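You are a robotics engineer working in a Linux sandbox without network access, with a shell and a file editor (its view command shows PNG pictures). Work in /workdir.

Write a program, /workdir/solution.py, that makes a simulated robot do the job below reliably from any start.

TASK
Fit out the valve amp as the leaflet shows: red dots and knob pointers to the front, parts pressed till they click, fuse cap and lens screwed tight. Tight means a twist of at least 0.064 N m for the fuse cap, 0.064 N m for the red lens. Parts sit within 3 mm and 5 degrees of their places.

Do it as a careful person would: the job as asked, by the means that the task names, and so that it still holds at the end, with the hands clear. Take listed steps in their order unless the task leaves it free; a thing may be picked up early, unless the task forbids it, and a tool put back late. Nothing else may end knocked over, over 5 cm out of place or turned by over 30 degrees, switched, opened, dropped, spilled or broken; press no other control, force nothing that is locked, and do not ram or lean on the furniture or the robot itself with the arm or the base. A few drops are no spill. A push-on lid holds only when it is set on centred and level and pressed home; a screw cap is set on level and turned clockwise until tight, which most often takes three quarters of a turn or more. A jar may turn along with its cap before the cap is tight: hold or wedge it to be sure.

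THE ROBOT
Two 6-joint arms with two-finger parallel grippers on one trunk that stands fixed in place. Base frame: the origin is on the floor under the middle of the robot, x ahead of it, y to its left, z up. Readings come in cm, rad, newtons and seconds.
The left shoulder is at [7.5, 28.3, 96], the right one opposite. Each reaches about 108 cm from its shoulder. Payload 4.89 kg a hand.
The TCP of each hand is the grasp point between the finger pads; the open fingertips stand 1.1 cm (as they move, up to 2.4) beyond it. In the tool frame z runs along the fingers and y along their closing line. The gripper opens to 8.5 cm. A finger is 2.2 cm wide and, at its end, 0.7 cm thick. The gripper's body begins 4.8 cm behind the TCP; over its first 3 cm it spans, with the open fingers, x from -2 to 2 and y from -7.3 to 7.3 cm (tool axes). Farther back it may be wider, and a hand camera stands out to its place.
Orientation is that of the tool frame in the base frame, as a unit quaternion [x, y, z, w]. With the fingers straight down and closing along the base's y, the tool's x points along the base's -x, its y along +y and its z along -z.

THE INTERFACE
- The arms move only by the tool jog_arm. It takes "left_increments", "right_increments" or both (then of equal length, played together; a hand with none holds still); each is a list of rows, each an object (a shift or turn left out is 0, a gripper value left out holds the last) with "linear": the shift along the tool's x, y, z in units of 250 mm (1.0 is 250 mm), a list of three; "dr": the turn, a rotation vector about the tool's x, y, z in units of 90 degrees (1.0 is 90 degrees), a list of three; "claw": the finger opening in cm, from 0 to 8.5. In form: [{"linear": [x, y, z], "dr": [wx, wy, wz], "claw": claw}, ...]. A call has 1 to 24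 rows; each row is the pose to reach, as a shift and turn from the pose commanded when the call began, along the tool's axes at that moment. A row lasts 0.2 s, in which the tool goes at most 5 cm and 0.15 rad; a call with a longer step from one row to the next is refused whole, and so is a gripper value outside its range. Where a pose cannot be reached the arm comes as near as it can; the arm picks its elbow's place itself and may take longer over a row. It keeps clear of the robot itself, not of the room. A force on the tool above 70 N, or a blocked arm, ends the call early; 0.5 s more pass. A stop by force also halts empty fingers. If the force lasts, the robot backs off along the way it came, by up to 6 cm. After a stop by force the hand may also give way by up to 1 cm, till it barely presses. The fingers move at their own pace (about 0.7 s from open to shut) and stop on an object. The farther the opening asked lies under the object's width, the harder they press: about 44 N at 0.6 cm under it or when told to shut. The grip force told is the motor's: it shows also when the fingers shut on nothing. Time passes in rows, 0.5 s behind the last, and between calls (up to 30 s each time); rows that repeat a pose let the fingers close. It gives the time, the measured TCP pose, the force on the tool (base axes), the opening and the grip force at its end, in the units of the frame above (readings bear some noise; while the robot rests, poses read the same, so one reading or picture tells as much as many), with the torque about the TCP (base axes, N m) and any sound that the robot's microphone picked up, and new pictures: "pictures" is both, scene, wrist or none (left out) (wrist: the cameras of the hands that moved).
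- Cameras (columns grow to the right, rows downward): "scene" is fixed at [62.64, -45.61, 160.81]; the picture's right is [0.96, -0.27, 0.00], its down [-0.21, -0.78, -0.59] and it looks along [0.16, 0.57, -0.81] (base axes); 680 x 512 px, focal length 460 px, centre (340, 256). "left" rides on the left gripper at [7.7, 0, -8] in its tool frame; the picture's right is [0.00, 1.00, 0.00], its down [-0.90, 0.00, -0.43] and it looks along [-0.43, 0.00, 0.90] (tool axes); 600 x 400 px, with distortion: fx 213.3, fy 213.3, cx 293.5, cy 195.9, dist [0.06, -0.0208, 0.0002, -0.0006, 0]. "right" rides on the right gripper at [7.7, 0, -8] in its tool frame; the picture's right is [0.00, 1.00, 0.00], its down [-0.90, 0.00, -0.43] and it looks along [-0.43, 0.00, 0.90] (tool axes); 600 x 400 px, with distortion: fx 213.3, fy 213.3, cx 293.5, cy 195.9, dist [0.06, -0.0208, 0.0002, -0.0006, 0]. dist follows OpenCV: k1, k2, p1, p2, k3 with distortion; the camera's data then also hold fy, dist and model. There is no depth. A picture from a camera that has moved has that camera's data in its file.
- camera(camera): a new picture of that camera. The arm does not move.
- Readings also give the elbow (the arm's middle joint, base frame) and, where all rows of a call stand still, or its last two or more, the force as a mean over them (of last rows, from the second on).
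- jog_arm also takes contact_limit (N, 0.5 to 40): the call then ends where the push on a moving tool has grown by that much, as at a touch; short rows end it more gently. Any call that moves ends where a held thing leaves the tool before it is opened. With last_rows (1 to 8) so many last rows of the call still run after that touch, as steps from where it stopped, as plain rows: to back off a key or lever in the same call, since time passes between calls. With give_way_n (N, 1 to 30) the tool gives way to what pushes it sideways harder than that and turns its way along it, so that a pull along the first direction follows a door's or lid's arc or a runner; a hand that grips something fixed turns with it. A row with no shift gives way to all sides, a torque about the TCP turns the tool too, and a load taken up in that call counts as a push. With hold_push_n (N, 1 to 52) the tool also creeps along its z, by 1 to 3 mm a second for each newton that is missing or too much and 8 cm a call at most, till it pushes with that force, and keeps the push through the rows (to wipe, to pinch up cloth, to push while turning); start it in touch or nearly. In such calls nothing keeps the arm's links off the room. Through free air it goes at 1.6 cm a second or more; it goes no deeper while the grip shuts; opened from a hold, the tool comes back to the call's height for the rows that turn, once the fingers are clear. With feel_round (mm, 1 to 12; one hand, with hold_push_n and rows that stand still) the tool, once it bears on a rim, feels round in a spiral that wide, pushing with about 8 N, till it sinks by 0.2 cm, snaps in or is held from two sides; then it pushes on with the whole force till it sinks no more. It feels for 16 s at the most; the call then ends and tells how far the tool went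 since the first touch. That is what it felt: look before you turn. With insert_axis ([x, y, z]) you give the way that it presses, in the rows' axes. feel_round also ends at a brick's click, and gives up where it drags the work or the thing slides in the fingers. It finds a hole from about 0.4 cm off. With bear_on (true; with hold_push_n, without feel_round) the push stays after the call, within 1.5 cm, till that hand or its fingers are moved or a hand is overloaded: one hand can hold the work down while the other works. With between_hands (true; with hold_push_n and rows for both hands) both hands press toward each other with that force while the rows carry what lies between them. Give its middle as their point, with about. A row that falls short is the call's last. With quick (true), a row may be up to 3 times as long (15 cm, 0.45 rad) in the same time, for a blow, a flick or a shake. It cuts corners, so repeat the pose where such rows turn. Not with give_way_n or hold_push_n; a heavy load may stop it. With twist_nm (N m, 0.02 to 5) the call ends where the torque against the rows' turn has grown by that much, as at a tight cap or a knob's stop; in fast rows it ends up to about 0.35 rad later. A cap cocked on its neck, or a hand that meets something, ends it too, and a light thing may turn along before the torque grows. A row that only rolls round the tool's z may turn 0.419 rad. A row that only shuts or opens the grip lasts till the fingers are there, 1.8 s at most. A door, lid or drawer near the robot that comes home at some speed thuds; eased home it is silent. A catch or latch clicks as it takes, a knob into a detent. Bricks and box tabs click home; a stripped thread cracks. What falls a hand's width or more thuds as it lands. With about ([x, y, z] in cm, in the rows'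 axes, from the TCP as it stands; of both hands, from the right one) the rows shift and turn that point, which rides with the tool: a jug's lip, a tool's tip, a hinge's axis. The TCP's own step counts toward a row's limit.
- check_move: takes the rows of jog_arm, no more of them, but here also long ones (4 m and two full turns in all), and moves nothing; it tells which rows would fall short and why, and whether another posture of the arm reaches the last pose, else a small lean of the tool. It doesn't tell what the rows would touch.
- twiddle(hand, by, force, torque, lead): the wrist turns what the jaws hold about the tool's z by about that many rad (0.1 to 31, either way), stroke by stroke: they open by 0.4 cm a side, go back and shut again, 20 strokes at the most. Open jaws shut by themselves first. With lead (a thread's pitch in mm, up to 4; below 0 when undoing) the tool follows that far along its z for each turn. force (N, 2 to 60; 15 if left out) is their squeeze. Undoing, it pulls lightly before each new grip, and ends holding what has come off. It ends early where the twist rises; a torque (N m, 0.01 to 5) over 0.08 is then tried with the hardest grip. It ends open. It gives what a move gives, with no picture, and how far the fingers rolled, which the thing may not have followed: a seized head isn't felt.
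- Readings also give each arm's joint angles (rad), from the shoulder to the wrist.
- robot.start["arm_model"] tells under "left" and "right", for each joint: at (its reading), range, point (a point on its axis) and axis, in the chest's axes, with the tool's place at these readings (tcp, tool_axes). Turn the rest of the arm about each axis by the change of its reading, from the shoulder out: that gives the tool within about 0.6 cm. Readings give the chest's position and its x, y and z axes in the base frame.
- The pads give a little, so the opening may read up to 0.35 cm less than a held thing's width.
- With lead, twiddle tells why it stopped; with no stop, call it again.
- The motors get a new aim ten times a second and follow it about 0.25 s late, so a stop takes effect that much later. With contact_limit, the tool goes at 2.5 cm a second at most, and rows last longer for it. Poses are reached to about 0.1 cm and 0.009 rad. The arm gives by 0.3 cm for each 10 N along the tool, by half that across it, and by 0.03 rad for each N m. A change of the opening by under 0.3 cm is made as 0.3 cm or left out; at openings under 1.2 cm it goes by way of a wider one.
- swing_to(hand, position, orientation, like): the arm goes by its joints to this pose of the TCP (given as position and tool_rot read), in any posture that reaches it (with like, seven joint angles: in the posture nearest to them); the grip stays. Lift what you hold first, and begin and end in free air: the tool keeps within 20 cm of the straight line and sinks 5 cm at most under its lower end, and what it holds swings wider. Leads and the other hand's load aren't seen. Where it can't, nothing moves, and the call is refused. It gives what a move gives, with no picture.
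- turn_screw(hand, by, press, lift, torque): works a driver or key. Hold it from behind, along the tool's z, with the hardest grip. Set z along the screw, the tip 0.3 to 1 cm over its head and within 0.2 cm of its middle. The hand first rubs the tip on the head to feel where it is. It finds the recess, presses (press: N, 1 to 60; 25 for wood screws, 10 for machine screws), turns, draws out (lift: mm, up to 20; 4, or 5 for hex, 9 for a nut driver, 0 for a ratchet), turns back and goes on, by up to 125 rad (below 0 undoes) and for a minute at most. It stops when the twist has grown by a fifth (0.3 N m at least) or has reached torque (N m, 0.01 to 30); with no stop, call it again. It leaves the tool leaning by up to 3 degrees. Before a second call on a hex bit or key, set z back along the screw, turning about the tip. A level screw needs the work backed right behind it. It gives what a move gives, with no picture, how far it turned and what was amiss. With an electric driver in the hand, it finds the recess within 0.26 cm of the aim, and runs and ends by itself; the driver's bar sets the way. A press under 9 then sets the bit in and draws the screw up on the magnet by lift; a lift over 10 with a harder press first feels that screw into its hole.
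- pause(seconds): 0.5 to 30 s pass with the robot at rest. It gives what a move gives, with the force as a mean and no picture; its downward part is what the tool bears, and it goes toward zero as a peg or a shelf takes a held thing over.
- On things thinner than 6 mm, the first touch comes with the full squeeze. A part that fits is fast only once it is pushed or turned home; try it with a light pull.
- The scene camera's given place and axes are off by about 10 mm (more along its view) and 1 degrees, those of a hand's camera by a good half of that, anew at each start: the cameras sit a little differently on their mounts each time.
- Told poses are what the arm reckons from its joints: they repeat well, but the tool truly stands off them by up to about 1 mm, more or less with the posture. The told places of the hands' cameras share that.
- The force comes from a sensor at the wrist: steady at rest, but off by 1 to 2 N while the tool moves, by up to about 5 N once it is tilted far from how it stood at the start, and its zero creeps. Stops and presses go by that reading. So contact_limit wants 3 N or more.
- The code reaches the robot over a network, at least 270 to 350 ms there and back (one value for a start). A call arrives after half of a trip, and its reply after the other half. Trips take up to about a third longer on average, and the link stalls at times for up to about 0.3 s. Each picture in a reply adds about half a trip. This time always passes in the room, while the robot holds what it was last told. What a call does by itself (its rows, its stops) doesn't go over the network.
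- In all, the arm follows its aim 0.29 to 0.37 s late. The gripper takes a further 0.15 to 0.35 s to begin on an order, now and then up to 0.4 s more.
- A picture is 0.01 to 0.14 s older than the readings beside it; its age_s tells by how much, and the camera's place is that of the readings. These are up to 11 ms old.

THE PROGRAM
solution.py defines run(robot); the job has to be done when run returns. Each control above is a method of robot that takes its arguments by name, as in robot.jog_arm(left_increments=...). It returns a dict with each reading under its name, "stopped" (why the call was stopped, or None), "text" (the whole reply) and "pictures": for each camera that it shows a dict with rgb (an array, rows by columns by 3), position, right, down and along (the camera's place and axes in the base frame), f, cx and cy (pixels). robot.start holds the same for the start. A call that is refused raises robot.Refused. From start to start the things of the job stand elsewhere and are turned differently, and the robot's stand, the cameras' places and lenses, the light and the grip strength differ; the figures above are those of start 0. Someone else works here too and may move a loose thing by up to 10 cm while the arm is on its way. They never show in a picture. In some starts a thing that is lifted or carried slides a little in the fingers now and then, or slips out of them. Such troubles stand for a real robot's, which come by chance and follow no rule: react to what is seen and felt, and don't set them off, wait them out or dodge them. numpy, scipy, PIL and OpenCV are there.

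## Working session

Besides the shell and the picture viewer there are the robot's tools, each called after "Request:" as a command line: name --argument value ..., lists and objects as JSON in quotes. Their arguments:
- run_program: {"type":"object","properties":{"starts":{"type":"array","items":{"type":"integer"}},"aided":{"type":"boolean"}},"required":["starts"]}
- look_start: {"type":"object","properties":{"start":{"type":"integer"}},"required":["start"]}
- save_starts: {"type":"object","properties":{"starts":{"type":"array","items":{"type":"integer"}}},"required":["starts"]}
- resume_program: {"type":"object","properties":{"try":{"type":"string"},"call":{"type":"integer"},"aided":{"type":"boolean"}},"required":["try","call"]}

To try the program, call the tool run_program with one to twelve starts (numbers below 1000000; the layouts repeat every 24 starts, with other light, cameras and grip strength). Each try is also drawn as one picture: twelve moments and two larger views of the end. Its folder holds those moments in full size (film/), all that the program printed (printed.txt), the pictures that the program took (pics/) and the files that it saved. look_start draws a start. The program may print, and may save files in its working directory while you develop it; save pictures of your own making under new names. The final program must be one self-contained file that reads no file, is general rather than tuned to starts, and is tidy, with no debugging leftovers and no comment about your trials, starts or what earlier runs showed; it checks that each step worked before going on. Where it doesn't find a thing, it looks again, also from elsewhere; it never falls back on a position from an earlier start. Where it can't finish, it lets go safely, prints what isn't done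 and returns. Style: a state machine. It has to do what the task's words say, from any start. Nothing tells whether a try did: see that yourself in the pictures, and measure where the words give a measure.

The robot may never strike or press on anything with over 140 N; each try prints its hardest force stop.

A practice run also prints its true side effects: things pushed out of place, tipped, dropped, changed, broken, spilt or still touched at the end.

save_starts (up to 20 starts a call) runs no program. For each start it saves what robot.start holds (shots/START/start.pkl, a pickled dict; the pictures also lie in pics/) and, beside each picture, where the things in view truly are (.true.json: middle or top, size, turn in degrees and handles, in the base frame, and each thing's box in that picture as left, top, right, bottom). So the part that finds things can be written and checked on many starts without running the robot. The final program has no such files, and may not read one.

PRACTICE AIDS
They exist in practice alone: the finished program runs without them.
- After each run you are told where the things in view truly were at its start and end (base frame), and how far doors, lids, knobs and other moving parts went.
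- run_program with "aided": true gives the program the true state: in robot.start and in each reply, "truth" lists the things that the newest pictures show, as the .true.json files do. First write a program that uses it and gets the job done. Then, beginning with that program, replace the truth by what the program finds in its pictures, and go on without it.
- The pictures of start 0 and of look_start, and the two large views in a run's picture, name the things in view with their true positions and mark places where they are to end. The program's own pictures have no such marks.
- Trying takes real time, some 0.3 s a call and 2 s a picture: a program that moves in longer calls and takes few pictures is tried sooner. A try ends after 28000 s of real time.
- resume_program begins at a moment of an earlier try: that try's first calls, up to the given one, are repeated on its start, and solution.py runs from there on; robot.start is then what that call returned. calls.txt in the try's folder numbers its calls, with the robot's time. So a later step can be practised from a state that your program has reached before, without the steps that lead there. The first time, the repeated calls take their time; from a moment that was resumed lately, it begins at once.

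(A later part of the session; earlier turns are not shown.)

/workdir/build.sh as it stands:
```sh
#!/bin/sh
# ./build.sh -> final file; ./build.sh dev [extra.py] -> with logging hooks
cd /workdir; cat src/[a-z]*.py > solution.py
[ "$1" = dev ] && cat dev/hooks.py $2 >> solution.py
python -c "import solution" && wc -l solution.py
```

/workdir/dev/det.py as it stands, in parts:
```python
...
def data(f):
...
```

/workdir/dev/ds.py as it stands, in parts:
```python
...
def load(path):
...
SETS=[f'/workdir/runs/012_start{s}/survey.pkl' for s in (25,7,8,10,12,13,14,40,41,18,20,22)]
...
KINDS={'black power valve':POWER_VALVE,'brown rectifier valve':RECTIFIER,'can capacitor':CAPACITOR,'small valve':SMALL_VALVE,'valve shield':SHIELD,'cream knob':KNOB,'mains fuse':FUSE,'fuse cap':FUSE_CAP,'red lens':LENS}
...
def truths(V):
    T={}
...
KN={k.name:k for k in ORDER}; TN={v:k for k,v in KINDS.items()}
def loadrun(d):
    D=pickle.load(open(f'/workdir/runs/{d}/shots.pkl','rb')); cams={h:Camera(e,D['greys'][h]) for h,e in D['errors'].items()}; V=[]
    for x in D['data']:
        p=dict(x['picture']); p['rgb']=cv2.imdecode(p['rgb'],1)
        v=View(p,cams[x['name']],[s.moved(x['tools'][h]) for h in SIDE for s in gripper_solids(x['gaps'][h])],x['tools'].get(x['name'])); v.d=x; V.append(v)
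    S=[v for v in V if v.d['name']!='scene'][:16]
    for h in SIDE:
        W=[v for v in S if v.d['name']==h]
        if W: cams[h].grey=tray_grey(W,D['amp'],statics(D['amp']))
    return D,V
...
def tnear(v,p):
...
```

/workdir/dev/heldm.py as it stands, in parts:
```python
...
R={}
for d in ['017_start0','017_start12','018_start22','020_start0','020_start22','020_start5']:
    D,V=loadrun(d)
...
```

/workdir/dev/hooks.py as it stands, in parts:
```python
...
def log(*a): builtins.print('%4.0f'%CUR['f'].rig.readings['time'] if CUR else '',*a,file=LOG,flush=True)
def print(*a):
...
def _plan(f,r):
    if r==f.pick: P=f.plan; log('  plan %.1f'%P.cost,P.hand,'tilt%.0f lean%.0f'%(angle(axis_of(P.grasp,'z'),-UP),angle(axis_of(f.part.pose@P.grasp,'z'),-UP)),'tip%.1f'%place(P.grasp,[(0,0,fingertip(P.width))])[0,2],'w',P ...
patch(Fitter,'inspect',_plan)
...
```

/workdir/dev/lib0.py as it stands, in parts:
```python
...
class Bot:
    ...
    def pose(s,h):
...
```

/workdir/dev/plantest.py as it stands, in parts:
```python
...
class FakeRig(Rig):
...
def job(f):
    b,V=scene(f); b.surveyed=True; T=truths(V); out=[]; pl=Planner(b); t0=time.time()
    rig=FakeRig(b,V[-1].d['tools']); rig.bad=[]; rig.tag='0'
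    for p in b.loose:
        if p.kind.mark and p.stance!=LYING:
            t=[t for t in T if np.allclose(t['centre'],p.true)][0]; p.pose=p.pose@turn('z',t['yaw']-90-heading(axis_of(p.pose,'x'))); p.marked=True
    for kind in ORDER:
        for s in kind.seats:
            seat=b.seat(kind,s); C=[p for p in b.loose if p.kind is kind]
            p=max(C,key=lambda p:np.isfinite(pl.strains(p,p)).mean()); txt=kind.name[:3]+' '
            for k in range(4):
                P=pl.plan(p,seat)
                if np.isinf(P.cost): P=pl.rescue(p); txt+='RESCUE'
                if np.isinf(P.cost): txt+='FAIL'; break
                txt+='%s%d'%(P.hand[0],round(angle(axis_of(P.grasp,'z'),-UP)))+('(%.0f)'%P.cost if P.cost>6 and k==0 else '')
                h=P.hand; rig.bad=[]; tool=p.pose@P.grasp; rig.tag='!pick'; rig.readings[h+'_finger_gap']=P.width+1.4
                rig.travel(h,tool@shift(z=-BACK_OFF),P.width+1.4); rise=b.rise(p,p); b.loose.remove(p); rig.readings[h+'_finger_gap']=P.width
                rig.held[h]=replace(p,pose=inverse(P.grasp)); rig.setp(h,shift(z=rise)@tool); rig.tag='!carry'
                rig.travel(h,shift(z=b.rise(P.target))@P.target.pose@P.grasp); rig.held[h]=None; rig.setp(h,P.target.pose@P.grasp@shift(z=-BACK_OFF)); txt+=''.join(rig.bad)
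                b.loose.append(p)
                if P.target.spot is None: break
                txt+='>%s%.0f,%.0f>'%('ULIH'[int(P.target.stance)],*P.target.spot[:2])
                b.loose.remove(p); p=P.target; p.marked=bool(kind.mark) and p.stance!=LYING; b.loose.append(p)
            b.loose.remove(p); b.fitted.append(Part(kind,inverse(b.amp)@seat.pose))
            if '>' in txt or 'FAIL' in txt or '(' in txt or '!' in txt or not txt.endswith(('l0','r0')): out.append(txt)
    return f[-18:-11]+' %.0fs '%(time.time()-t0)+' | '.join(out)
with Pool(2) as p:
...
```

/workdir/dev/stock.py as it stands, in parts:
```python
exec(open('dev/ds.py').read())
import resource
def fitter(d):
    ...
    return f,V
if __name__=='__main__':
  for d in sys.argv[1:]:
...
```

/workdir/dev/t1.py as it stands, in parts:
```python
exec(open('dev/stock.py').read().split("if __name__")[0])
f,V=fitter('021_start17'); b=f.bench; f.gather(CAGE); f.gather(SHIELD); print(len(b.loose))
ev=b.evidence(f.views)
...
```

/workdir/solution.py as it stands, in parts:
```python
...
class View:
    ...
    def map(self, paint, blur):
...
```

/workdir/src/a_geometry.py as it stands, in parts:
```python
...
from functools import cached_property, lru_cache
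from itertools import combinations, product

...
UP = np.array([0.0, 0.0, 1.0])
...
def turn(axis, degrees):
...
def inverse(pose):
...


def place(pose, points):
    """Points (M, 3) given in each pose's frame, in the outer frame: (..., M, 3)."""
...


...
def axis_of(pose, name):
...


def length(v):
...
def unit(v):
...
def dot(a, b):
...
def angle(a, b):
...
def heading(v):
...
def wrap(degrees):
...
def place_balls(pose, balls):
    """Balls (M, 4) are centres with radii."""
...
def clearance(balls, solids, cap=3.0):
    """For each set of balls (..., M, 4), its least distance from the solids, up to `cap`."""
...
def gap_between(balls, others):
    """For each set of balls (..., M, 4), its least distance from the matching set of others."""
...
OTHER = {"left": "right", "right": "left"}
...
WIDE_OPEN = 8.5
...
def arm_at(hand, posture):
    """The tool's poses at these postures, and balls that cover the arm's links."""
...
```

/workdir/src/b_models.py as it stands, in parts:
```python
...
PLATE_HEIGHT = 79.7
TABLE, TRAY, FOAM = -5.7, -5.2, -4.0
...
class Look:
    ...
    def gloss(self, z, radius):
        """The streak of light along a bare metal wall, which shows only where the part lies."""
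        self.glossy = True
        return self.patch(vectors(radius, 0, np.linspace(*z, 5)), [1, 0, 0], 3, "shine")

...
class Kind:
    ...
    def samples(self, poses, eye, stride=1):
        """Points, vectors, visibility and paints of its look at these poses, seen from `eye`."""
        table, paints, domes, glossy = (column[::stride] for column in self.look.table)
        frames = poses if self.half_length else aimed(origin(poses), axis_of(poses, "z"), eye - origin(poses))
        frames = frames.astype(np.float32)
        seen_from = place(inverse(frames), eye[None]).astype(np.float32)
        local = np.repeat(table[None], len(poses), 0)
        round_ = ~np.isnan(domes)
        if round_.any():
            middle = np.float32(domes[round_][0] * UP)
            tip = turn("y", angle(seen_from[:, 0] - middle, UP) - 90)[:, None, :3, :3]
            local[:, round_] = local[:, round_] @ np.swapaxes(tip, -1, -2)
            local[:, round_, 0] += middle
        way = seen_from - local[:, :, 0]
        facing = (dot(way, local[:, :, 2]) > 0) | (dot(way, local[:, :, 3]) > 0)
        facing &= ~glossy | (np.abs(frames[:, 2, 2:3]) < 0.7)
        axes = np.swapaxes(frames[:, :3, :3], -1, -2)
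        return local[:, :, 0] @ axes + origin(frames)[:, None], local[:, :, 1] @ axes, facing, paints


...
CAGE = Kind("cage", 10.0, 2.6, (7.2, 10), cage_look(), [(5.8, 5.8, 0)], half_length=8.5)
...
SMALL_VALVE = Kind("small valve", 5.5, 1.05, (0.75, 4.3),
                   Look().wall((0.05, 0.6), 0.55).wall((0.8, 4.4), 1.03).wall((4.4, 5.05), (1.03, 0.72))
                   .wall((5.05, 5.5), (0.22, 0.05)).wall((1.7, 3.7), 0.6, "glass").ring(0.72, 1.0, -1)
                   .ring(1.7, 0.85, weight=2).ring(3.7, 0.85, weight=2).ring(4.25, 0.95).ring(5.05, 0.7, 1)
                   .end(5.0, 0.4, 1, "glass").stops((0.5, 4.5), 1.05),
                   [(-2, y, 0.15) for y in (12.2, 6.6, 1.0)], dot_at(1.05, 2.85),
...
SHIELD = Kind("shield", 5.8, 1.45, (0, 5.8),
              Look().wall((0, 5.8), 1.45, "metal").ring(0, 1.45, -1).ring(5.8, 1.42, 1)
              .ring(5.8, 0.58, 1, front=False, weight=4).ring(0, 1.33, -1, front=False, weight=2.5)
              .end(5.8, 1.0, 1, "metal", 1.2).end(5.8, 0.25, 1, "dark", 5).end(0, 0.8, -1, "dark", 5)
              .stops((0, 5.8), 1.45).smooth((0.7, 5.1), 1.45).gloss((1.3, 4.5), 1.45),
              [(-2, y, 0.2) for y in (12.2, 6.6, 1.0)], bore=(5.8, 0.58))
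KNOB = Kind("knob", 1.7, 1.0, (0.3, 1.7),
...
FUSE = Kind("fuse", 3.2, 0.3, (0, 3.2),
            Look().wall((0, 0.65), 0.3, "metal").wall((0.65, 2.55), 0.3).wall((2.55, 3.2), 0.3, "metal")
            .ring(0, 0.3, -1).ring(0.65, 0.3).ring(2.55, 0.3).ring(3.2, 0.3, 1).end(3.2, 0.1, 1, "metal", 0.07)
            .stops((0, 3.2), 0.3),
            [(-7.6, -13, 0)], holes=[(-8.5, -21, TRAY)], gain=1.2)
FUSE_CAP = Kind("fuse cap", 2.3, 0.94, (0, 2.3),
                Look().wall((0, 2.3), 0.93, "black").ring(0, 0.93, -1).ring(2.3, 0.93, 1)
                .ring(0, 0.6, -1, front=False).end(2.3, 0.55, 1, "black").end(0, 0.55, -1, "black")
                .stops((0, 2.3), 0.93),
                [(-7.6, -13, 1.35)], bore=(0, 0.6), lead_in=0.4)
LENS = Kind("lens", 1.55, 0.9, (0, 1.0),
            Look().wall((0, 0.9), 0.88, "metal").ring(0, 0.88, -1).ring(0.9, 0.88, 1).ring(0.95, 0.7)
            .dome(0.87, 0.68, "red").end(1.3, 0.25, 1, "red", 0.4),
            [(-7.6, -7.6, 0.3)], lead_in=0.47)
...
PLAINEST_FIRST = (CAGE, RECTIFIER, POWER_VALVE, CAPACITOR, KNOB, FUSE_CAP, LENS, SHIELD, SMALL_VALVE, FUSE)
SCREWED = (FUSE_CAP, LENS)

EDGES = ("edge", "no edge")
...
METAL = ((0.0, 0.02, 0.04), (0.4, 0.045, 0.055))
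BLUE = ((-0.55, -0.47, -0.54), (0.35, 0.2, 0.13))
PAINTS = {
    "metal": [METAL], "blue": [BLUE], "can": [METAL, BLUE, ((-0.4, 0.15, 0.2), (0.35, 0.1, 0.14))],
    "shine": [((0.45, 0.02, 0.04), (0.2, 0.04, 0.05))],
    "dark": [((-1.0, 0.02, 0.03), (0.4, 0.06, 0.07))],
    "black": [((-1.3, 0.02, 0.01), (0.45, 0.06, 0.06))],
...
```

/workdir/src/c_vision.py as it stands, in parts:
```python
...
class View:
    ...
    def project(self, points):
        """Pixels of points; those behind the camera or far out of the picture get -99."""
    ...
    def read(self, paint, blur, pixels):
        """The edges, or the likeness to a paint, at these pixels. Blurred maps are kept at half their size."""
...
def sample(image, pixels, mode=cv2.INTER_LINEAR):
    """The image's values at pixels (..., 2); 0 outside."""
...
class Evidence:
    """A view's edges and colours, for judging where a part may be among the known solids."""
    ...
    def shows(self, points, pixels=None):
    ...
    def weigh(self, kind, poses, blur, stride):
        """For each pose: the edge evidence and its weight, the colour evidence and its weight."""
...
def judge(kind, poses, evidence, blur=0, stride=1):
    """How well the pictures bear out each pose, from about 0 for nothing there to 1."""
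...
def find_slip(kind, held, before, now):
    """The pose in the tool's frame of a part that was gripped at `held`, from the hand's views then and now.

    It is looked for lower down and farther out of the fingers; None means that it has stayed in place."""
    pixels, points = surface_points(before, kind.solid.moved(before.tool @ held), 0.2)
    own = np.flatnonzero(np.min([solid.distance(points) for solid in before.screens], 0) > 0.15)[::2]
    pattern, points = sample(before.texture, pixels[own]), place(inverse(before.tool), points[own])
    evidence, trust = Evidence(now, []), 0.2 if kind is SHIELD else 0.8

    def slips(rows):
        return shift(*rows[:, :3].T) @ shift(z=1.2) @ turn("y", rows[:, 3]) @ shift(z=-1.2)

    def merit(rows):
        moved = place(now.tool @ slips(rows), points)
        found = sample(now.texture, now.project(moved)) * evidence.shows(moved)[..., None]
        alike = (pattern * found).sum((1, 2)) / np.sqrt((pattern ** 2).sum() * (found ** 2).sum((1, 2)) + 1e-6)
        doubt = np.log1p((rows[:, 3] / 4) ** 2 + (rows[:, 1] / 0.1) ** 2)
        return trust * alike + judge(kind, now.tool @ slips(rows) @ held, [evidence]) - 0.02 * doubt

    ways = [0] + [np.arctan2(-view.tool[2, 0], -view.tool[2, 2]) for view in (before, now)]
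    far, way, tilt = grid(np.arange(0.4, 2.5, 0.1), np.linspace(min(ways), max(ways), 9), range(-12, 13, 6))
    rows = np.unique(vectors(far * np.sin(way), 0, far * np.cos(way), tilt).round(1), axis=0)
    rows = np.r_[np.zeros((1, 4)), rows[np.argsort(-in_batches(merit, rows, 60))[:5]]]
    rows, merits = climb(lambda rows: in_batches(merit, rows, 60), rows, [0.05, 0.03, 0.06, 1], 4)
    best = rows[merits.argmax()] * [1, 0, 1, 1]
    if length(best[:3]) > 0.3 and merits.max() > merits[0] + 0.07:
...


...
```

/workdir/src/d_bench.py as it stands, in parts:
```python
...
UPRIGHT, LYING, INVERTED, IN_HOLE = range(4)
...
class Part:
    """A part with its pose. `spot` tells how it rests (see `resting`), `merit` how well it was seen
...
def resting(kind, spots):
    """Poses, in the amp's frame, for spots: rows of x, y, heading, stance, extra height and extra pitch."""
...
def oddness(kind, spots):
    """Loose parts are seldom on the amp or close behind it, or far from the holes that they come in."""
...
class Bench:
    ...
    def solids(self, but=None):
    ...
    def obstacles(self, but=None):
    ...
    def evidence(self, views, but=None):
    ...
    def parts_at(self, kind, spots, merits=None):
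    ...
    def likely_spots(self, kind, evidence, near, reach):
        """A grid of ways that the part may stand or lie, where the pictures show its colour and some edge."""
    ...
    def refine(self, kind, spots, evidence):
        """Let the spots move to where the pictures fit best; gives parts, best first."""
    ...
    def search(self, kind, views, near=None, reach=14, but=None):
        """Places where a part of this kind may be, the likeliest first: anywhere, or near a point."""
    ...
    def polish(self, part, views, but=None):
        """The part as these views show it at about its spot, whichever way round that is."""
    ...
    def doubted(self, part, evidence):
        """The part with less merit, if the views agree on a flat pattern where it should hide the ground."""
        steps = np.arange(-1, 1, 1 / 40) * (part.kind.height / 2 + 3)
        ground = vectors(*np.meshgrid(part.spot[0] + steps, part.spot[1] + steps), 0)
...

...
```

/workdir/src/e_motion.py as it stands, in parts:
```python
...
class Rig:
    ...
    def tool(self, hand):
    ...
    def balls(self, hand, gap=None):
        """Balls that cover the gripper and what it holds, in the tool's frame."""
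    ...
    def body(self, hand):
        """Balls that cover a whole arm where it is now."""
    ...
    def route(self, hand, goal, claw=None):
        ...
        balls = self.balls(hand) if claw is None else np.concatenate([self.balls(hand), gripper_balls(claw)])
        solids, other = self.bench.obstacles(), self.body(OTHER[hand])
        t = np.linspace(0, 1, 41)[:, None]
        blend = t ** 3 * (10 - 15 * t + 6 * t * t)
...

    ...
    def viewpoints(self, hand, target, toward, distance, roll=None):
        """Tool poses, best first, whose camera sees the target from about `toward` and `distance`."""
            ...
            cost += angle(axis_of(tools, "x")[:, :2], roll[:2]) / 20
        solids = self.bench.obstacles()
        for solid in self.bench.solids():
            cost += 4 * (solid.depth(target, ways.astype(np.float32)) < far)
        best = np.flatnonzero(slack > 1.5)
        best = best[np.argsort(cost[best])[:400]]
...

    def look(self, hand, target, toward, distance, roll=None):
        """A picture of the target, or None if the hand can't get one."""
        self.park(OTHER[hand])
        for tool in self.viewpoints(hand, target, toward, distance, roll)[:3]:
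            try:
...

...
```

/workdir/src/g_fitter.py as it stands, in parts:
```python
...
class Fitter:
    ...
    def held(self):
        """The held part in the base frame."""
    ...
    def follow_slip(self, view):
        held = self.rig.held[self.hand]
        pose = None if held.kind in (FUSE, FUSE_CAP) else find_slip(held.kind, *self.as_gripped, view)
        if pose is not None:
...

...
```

```bash
cd /workdir && cat > dev/paint.py <<'E'
exec(open('dev/stock.py').read().split("if __name__")[0])
kind=KN[sys.argv[1].replace('_',' ')]
def rep(name,parts,V,b):
    C={}
    for p in parts:
        for e in b.evidence([v for v in V if v.d['name']!='scene'],p):
            v=e.view; pts,st,fa,pa=kind.samples(p.pose[None],v.eye); ok=fa[0]&e.shows(pts[0])&(length(v.eye-p.middle)<40)&(dot(unit(v.eye-pts[0]),unit(st[0]))>.3)
            for k in set(pa)-set(EDGES): i=ok&(pa==k); C.setdefault(k,[]).append(np.c_[sample(v.tones,v.project(pts[0,i])),v.read(k,0,v.project(pts[0,i]))])
    o=''
    for k in sorted(C):
        X=np.concatenate(C[k])
        if len(X): o+=' %s %s±%s L%.2f'%(k,*[' '.join('%.0f'%(100*x) for x in y) for y in (np.median(X[:,:3],0),X[:,:3].std(0))],X[:,3].mean())
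    print(name,o)
for d in ['021_start17','021_start21','021_start16','021_start22','021_start12','020_start5','020_start0']:
    f,V=fitter(d); b=f.bench; T=[t for t in truths(f.views) if KINDS.get(t['name']) is kind]; P=[]
    for t in T:
        s=place(inverse(b.amp),[t['centre']])[0]; sp=np.array([[s[0],s[1],h,1,0,0] for h in range(0,360,20)] if t['tilt']>30 else [[s[0],s[1],0,0,0,0]]*3)
        q=b.refine(kind,sp,b.evidence(f.views))[0]
        if length(q.middle-t['centre'])<.5: P.append(q)
    b.loose=P+b.parts_at(CAGE,np.array([[0,-36,0,0,0,0.]])); rep(d[4:],P,f.views,b)
E
python dev/paint.py shield
```

```text
start17  dark -134 8 18±35 19 9 L-0.18 metal -12 -1 0±36 6 5 L0.13 shine 13 -2 -2±13 2 2 L-0.21
start21  dark -97 0 8±27 7 8 L0.42 metal -6 2 1±31 6 6 L0.18 shine 26 2 0±18 1 3 L0.57
start16  dark -65 -3 -1±25 4 4 L0.31 metal 18 -2 4±27 7 4 L0.16 shine 33 -3 2±16 2 3 L0.40
start22  dark -92 -5 -2±21 4 3 L0.53 metal 8 1 3±28 4 4 L0.37 shine 43 1 2±18 1 2 L0.74
start12  dark -81 -1 -0±27 4 4 L0.47 metal 12 4 4±24 5 7 L0.30 shine 33 4 3±19 2 3 L0.62
start5  dark -108 7 8±33 6 7 L0.31 metal 4 1 1±30 4 3 L0.42 shine 41 0 -0±16 2 2 L0.74
start0  dark -88 3 7±30 6 6 L0.43 metal 7 4 4±31 4 6 L0.40 shine 23 3 2±21 1 3 L0.49
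```

```bash
cd /workdir && python - <<'E'
s=open('src/b_models.py').read()
s=s.replace('''        way = seen_from - local[:, :, 0]
''','''        if glossy.any():
            to_lamp = turn("z", heading(frames[:, 2, :2]) / 2)[:, None, :3, :3]
            local[:, glossy] = local[:, glossy] @ np.swapaxes(to_lamp, -1, -2)
        way = seen_from - local[:, :, 0]
''')
s=s.replace('''"""The streak of light along a bare metal wall, which shows only where the part lies."""''','''"""The streak of light along a lying part's bare metal wall, midway between the camera and the zenith."""''')
s=s.replace('''"shine": [((0.45, 0.02, 0.04), (0.2, 0.04, 0.05))],''','''"shine": [((0.45, 0.01, 0.02), (0.22, 0.04, 0.045))],''').replace('''"dark": [((-1.0, 0.02, 0.03), (0.4, 0.06, 0.07))],''','''"dark": [((-0.95, 0.02, 0.05), (0.4, 0.08, 0.09))],''')
s=s.replace('''"metal": [METAL], "blue": [BLUE], "can"''','''"metal": [METAL], "can"''')
open('src/b_models.py','w').write(s)
E
python dev/paint.py shield;  MORE=1 python dev/det.py shield
```

```text
start17  dark -137 8 18±34 19 9 L-0.04 metal -17 -1 0±38 6 4 L0.14 shine 42 -2 -3±11 1 2 L0.74
start21  dark -97 0 9±26 7 8 L0.47 metal -7 2 1±34 6 5 L0.20 shine 43 2 0±17 1 2 L0.78
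start16  dark -67 -3 -1±26 4 4 L0.30 metal 19 -2 4±26 7 4 L0.15 shine 48 -3 2±16 2 3 L0.68
start22  dark -91 -5 -2±21 4 3 L0.50 metal 9 1 3±28 4 4 L0.37 shine 43 2 2±14 1 2 L0.80
start12  dark -80 -2 -0±27 4 4 L0.41 metal 12 4 4±24 5 7 L0.30 shine 43 3 3±19 1 2 L0.71
start5  dark -103 7 8±33 6 7 L0.36 metal 5 1 1±30 4 3 L0.42 shine 54 -0 -1±17 3 2 L0.77
start0  dark -88 3 7±30 6 6 L0.45 metal 7 4 4±31 4 6 L0.41 shine 39 3 1±21 2 2 L0.76
shield      37/22 37/20 36/0 37/0 38/25 37/18 38/21 43/0 28/17 34/23 33/22 33/20 42/18 36/0 34/0 40/19 33/0 26/0 37/0 38/24 28/0 41/0 36/0
```

```bash
cd /workdir && python - <<'E'
s=open('src/e_motion.py').read()
a=s.index("        best = np.flatnonzero(slack > 1.5)"); b=s.index("    def look(self")
s=s[:a]+'''        reached = np.flatnonzero(slack > 1.5)
        for these in np.array_split(reached[np.argsort(cost[reached])], 5):
            moving = np.concatenate([place_balls(tools[these], self.balls(hand, WIDE_OPEN)),
                                     arm_at(hand, posture[these])[1]], 1)
            high = (moving[..., 2] - moving[..., 3]).min(1) > PLATE_HEIGHT + TABLE + 7
            yield from tools[these[high & (clearance(moving, solids) > 1.5) & (gap_between(moving, other) > 3)]]

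'''+s[b:]
s=s.replace('''        solids = self.bench.obstacles()
        for solid in self.bench.solids():''','''        solids, other = self.bench.obstacles(), self.body(OTHER[hand])
        for solid in self.bench.solids():''')
s=s.replace("for tool in self.viewpoints(hand, target, toward, distance, roll)[:3]:","for tool in islice(self.viewpoints(hand, target, toward, distance, roll), 4):")
open('src/e_motion.py','w').write(s)
s=open('src/a_geometry.py').read()
s=s.replace("import combinations, product","import combinations, islice, product")
open('src/a_geometry.py','w').write(s)
E
cat > dev/t1.py <<'E'
exec(open('dev/det.py').read().split("exec(sys.argv[2]")[0])
exec("def data"+open('dev/det.py').read().split("def data")[1].split("def job")[0])
for f in SETS[:2]:
    g,S,T=data(f); p=[p for p in g.loose if p.kind is SMALL_VALVE and p.stance==LYING][0]; g.loose.remove(p); g.loose=[q for q in g.loose if q.kind is not FUSE]
    ev=g.evidence(S); q=g.polish(p,S); s=sum(e.weigh(SMALL_VALVE,q.pose[None],0,1)[:,0] for e in ev); print(q.spot.round(1),'%.2f e%.2f c%.2f'%(q.merit,s[0]/s[1],s[2]/s[3]),g.refine(SMALL_VALVE,q.spot[None],ev)[0].merit)
    L=g.likely_spots(SMALL_VALVE,ev,None,14); L=L[L[:,3]==1]; print(' likely',length(L[:,:2]-q.spot[:2]).min(),len(L))
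    m=judge(SMALL_VALVE,g.amp@resting(SMALL_VALVE,L),ev,2.5,5)-oddness(SMALL_VALVE,L); near=(length(L[:,:2]-q.spot[:2])<.8)&(abs(wrap(2*(L[:,2]-q.spot[2])))<30); print(' rank',(m>m[near].max()).sum())
    print([(x.spot[:4].round(1),round(x.merit,2)) for x in g.search(SMALL_VALVE,S)[:5]])
E
python dev/t1.py
```

```text
[-11.9  27.5  17.2   1.   -0.1   0.4] 0.25 e0.16 c0.29 0.2535576828805022
 likely 0.20060676756837037 35664
 rank 36
[(array([ 6.3, 34.7,  0. ,  2. ]), np.float64(0.37)), (array([-8.1, 34.2,  0. ,  2. ]), np.float64(0.29)), (array([-10.9,  28.4, 350.8,   1. ]), np.float64(0.25)), (array([-8.1, 22.1,  0. ,  2. ]), np.float64(0.24)), (array([-6. , 45.4,  0. ,  2. ]), np.float64(0.27))]
[-5.5 18.2 19.8  1.  -0.5  2.4] 0.15 e0.19 c0.48 0.29127970146879967
 likely 0.22800354038384768 36312
 rank 27
[(array([ 6.6, 34.3,  0. ,  2. ]), np.float64(0.36)), (array([-8.4, 34.2,  0. ,  2. ]), np.float64(0.3)), (array([-7.6, 28.9,  0. ,  2. ]), np.float64(0.26)), (array([-8.3, 28.4,  0. ,  0. ]), np.float64(0.21)), (array([-10.,  25., 214.,   1.]), np.float64(0.23))]
```

```bash
cd /workdir && python - <<'E'
s=open('src/d_bench.py').read()
s=s.replace('''        """The part with less merit, if the views agree on a flat pattern where it should hide the ground."""
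''','''        """A shield gets less merit if the views agree on a flat pattern where it should hide the ground."""
        if part.kind is not SHIELD:
            return part
''')
open('src/d_bench.py','w').write(s)
E
cut -c1-160 runs/021_start22/log.txt | awk '$1>=440 && $1<570'; cut -c1-160 runs/021_start22/log.txt | awk '$1>=1100 && $1<1290' | grep -v press; grep -h tighten runs/021*/log.txt | cut -c1-150
```

```text
 441   exam l 3 capacitor [ -6.9  31.1 176.2   1.   -0.1   1.3] m0.31 ERR[-0.1  -0.01 -0.09] tilt90
 441   plan 12.6 left tilt45 lean44 tip6.3 w 3.2 -> [  0  32 180   3   0   0]
 473   held ERR[0.07 0.03 0.09] tilt3 yaw-101.1
 480    call 4.5 F [0.1 0.  0.8] M-0.040 gap 3.2 over1.08  the force on the tool change
 489    hemmed -0@1.31 1@1.23 1@1.23 0@1.09 False
 506    call 8 4 F [-2.3 -1.4  6.9] M-0.060 gap 3.17 over0.98  None ch: [0.0, 0.08, -0.11]
 506 ## enter: the capacitor catches on something
 509   held ERR[0.22 0.1  0.02] tilt4 yaw-107.0
 513   held ERR[0.19 0.01 0.02] tilt4 yaw-107.0
 521    call 4.5 F [0.1 0.4 1.1] M-0.100 gap 3.17 over0.98  the force on the tool change
 529    hemmed 0@1.16 1@1.21 1@1.14 -1@1.01 False
 539    call 8 4 F [-0.3 -0.1  1.5] M-0.050 gap 3.12 over0.01  it sank and bears again, or  : [0.33, -0.03, -0.98]
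 541    call 4.5 F [-0.2  0.2  1.2] M-0.060 gap 3.12 over0.01  the force on the tool change
 556   exam l 2 capacitor [  0.1  31.9 180.    3.    0.    0. ] m0.26 ERR[0.13 0.04 0.02] tilt0 yaw41.9
 556   mark 2 ERR[0.13 0.04 0.02] tilt0 yaw1.0
 556   plan 1.7 left tilt0 lean0 tip3.9 w 3.2 -> None
1105 ## shield fitted
1126   exam r 3 shield [  8.2 -26.  135.7   1.    0.   -0.3] m0.40 ERR[ 0.08 -0.02  0.06] tilt90
1126   plan 9.8 right tilt45 lean45 tip0.7 w 2.9 -> None
1162 ## the shield has slid in the fingers
1162   held ERR[-0.01  0.04 -1.15] tilt0
1172    call 4.5 F [1.9 0.7 0.6] M-0.140 gap 2.89 over0.11  the force on the tool change
1194    call 4.5 F [1.  0.5 2.5] M-0.030 gap 0.0   the force on the tool change
1204 ## shield fitted
1220   exam r 3 shield [ 16.3 -25.8 171.6   1.   -0.1   1.6] m0.54 ERR[ 0.06 -0.03 -0.01] tilt90
1220   plan 9.5 right tilt45 lean47 tip2.5 w 2.9 -> None
1258 ## the shield has slid in the fingers
1258   held ERR[ 0.94  0.03 -0.17] tilt2
1265    call 4.5 F [1.3 0.4 0.7] M-0.030 gap 2.89 over4.99  the force on the tool change
1283    call 8 4 F [2.4 0.3 2.8] M-0.030 gap 2.89 over-0.09  it sank and bears again, or  : [0.91, -0.02, -5.05]
1285    call 4.5 F [ 2.9 -0.6  3.3] M0.020 gap 2.89 over-0.10  the force on the tool change
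1828   tighten -0.005 -0.010 -0.005 -0.005 0.060 0.070 0.055 0.035 0.060 0.050 0.075 0.050 0.025 0.060 screw turned1081 
1851   tighten -0.005 -0.005 -0.005 -0.005 0.120 0.125 0.130 release turned1082 
2100   tighten -0.005 -0.010 -0.010 -0.010 0.020 0.035 0.055 0.075 0.090 0.095 0.105 0.100 0.100 0.100 release turned1069 
1948   tighten 0.010 0.005 0.005 0.010 0.070 0.065 0.085 0.110 0.120 0.120 0.125 0.130 0.130 0.110 release turned1062 
2213   tighten 0.020 0.020 0.020 0.020 0.035 0.025 0.050 0.050 0.005 0.015 0.005 0.020 0.035 0.075 screw turned1084 
2238   tighten 0.020 0.025 0.025 0.020 0.150 0.160 0.180 release turned1098 
2061   tighten 0.010 0.010 0.010 0.010 0.085 0.095 0.105 0.115 0.110 0.120 0.115 0.105 0.125 0.115 release turned1065 
2378   tighten 0.005 0.010 0.010 0.010 0.080 0.080 0.080 0.095 0.090 0.095 0.090 0.105 0.105 0.095 release turned1065 
```

```bash
cd /workdir && cat dev/slips.py
```

```text
exec(open('dev/marks.py').read())
last=None; R={}
for v,p in heldset(sys.argv[1:] or RUNS,False,('line_up','lift')):
    if v.d['state']=='lift': last=v
    elif last and last.d['held'][0]==p.kind.name and v.d['time']-last.d['time']<60:
        t0=time.time(); P=find_slip(p.kind,last.d['held'][1],last,v); e=p.t['centre']-Part(p.kind,v.tool@last.d['held'][1]).middle
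        R[p.kind.name]=R.get(p.kind.name,0)+1
        if P is not None or length(e)>.4: print(p.run,v.d['time'],p.kind.name,'true',e@v.tool[:3,:3],'est',P is not None and Part(p.kind,P).middle-Part(p.kind,last.d['held'][1]).middle,'down',-v.tool[2,:3],'%.1fs'%(time.time()-t0))
        last=None
print(R)
```

```bash
cd /workdir && cat > dev/slips2.py <<'E'
exec(open('dev/ds.py').read())
import os
np.set_printoptions(precision=2,suppress=True)
from multiprocessing import Pool
def pairs(d):
    D,V=loadrun(d); last=None
    for v in V:
        if not v.d['held']: continue
        if v.d['state']=='lift': last=v
        elif v.d['state']=='line_up' and last and last.d['held'][0]==v.d['held'][0] and v.d['time']-last.d['time']<60:
            k=KN[v.d['held'][0]]; H=last.d['held'][1]; a,b=Part(k,last.tool@H),Part(k,v.tool@H); ta,tb=tnear(last,a),tnear(v,b)
            if ta and tb and length(a.middle-ta['centre'])<3 and length(b.middle-tb['centre'])<3:
                yield k,H,last,v,(ta['centre']-a.middle)@last.tool[:3,:3],(tb['centre']-b.middle)@v.tool[:3,:3]
            last=None
def job(d):
    out=[]
    for k,H,a,b,e0,e1 in pairs(d):
        if k in (FUSE,FUSE_CAP) or (len(sys.argv)>1 and k.name.replace(' ','_') not in sys.argv[1]): continue
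        P=find_slip(k,H,a,b); est=np.zeros(3) if P is None else Part(k,P).middle-Part(k,H).middle
        out.append((d,b.d['time'],k.name,e0,e1,est,angle(axis_of(H,'z'),-UP)))
    return out
if __name__=='__main__':
    RUNS=[os.path.basename(d) for d in sorted(glob.glob('runs/0*')) if d[5:8]>='016' and os.path.exists(d+'/shots.pkl') and pickle.load(open(d+'/shots.pkl','rb'))['data'][0]['truth']]
    with Pool(2) as p: R=sum(p.map(job,RUNS,1),[])
    from collections import Counter; print(Counter(r[2] for r in R))
    for r in R:
        if length(r[5])>0 or length(r[4]-r[3])>.35: print(r[0][:3]+r[0][9:],'%.0f'%r[1],r[2],'grip',r[3],'true',r[4],'est',r[5],'tilt%.0f'%r[6],'BAD'*int(length(r[4]-r[5])>.4))
E
python dev/slips2.py
```

```text
Counter({'shield': 76, 'capacitor': 36, 'small valve': 25, 'knob': 20, 'power valve': 18, 'rectifier': 9})
01712 894 shield grip [-0.15  0.03  0.06] true [-0.22 -0.03  0.03] est [-1.    0.    0.57] tilt30 BAD
0200 1639 shield grip [-0.14  0.04  0.29] true [-0.08  0.01  0.31] est [-0.94  0.    0.91] tilt45 BAD
02112 1173 shield grip [-0.31 -0.01  0.01] true [-0.38 -0.02 -0.03] est [1.54 0.   1.75] tilt45 BAD
02116 1309 shield grip [-0.    0.03 -0.13] true [-0.04  0.02 -0.28] est [-0.21  0.    0.5 ] tilt60 BAD
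02122 1258 shield grip [ 0.    0.04 -0.09] true [-0.04 -0.03 -0.06] est [-0.49  0.    0.64] tilt45 BAD
```

```bash
cd /workdir && python - <<'E'
s=open('src/g_fitter.py').read()
s=s.replace("pose = None if held.kind in (FUSE, FUSE_CAP) else find_slip(held.kind, *self.as_gripped, view)","pose = None if held.kind in FEATURELESS else find_slip(held.kind, *self.as_gripped, view)")
open('src/g_fitter.py','w').write(s)
s=open('src/b_models.py').read()
s=s.replace("SCREWED = (FUSE_CAP, LENS)\n","SCREWED, FEATURELESS = (FUSE_CAP, LENS), (SHIELD, FUSE, FUSE_CAP)\n")
s=s.replace("bore=(5.8, 0.58))","bore=(5.8, 0.58), lead_in=0.95)")
open('src/b_models.py','w').write(s)
s=open('src/c_vision.py').read()
s=s.replace("evidence, trust = Evidence(now, []), 0.2 if kind is SHIELD else 0.8","evidence = Evidence(now, [])").replace("return trust * alike","return 0.8 * alike")
open('src/c_vision.py','w').write(s)
s=open('dev/plantest.py').read()
s=s.replace("' %.0fs '%(time.time()-t0)","' %.0fs %dMB>%dMB '%(time.time()-t0,m0,__import__('resource').getrusage(0).ru_maxrss//1024)").replace("    rig=FakeRig(b,V[-1]","    m0=__import__('resource').getrusage(0).ru_maxrss//1024\n    rig=FakeRig(b,V[-1]")
open('dev/plantest.py','w').write(s)
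E
python dev/plantest.py 1 11; python - <<'E'
import json,glob
for f in glob.glob('/workdir/shots/*/pics/*scene*.true.json')[:24]:
    T=json.load(open(f)); T=T if isinstance(T,list) else T.get('things',T)
    pv=[t for t in T if 'rectifier' in t['name']]
    for t in T:
        if 'capacitor' in t['name'] and t.get('tilt',0)<3 and pv: print(f.split('/')[3],[round(a-b,1) for a,b in zip(t['centre'],pv[0]['centre'])],end='; ')
E
```

```text
_start7 68s 109MB>169MB cag r15 | cap l45(11)>H0,25>l0 | cap l45(12)>H0,32>l0 | sma RESCUEFAIL | shi r60(12)>U-9,26>l0 | shi r90(15)>L-10,-34>r38 | shi r90(15)>L-10,-34>r38
start22 70s 110MB>183MB cag l15 | cap l53(13)>H0,25>l0 | cap l90(14)>L-1,34>l53>H0,25>l0 | shi l60(12)>U-2,27>l0 | shi r45(10) | shi r90(15)>L-10,-34>r38 | fus r90(18)>L-9,-21>r53>U-9,-34>r0
6 [-7.0, 3.0, -1.0]; 30 [-7.0, 3.0, -1.0]; 
```

```bash
cd /workdir && python - <<'E'
import re,glob
for f in sorted(glob.glob('runs/0*/log.txt')):
    if 'start16' in f: continue
    for l in open(f):
        m=re.search(r'exam . \d capacitor \[\s*(\S+)\s+(\S+)\s+\S+\s+3\. .*ERR\[\s*(\S+)\s+(\S+)',l)
        if m: x,y,a,b=map(float,m.groups()); print('%.2f,%.2f'%(x-a,y-b),end='  ')
E
./build.sh dev
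```

```text
0.00,31.75  -0.03,31.82  -0.03,25.07  -0.04,25.02  0.02,31.83  0.11,31.67  -0.02,24.97  0.05,25.02  -0.03,31.77  0.06,31.74  -0.05,31.78  0.02,24.96  -0.12,31.79  -0.12,31.84  -0.05,25.06  0.04,25.10  -0.03,31.86  0.02,24.94  2268 solution.py
```

```bash
cd /workdir && ls && wc -l src/*.py && cat build.sh && grep -n "32" src/b_models.py | head -20 && free -m && tail -3 /tmp/mem.log
```

```text
build.sh
dev
log.txt
pics
runs
shots
solution.py
src
start0
tools_list.py
v
   274 src/a_geometry.py
   277 src/b_models.py
   399 src/c_vision.py
   290 src/d_bench.py
   236 src/e_motion.py
   186 src/f_planning.py
   541 src/g_fitter.py
  2203 total
#!/bin/sh
# ./build.sh -> final file; ./build.sh dev [extra.py] -> with logging hooks
cd /workdir; cat src/[a-z]*.py > solution.py
[ "$1" = dev ] && cat dev/hooks.py $2 >> solution.py
python -c "import solution" && wc -l solution.py
113:        return np.array(samples, np.float32), np.array(paints), np.array(domes, np.float32), np.array(glossy)
164:        frames = frames.astype(np.float32)
165:        seen_from = place(inverse(frames), eye[None]).astype(np.float32)
169:            middle = np.float32(domes[round_][0] * UP)
222:                 [(-2, -5.8, 0.1), (-2, -12.2, 0.1)], dot_at(1.6, 1.85), [(0, 25, -5.0), (0, 32, -5.0)],
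               total        used        free      shared  buff/cache   available
Mem:            3984         354        3363          13         491        3630
Swap:              0           0           0
14:26:28 352 17/0.4/python3.13 13/0.2/process_api 3/0.0/ps 3/0.0/bash 3/0.0/awk 2/0.0/sed 2/0.0/sh
14:26:58 341 17/0.4/python3.13 13/0.2/process_api 3/0.0/ps 3/0.0/bash 3/0.0/awk 2/0.0/sed 2/0.0/sh
14:27:28 348 17/0.4/python3.13 13/0.2/process_api 3/0.0/ps 3/0.0/bash 3/0.0/awk 2/0.0/sed 2/0.0/sh
```

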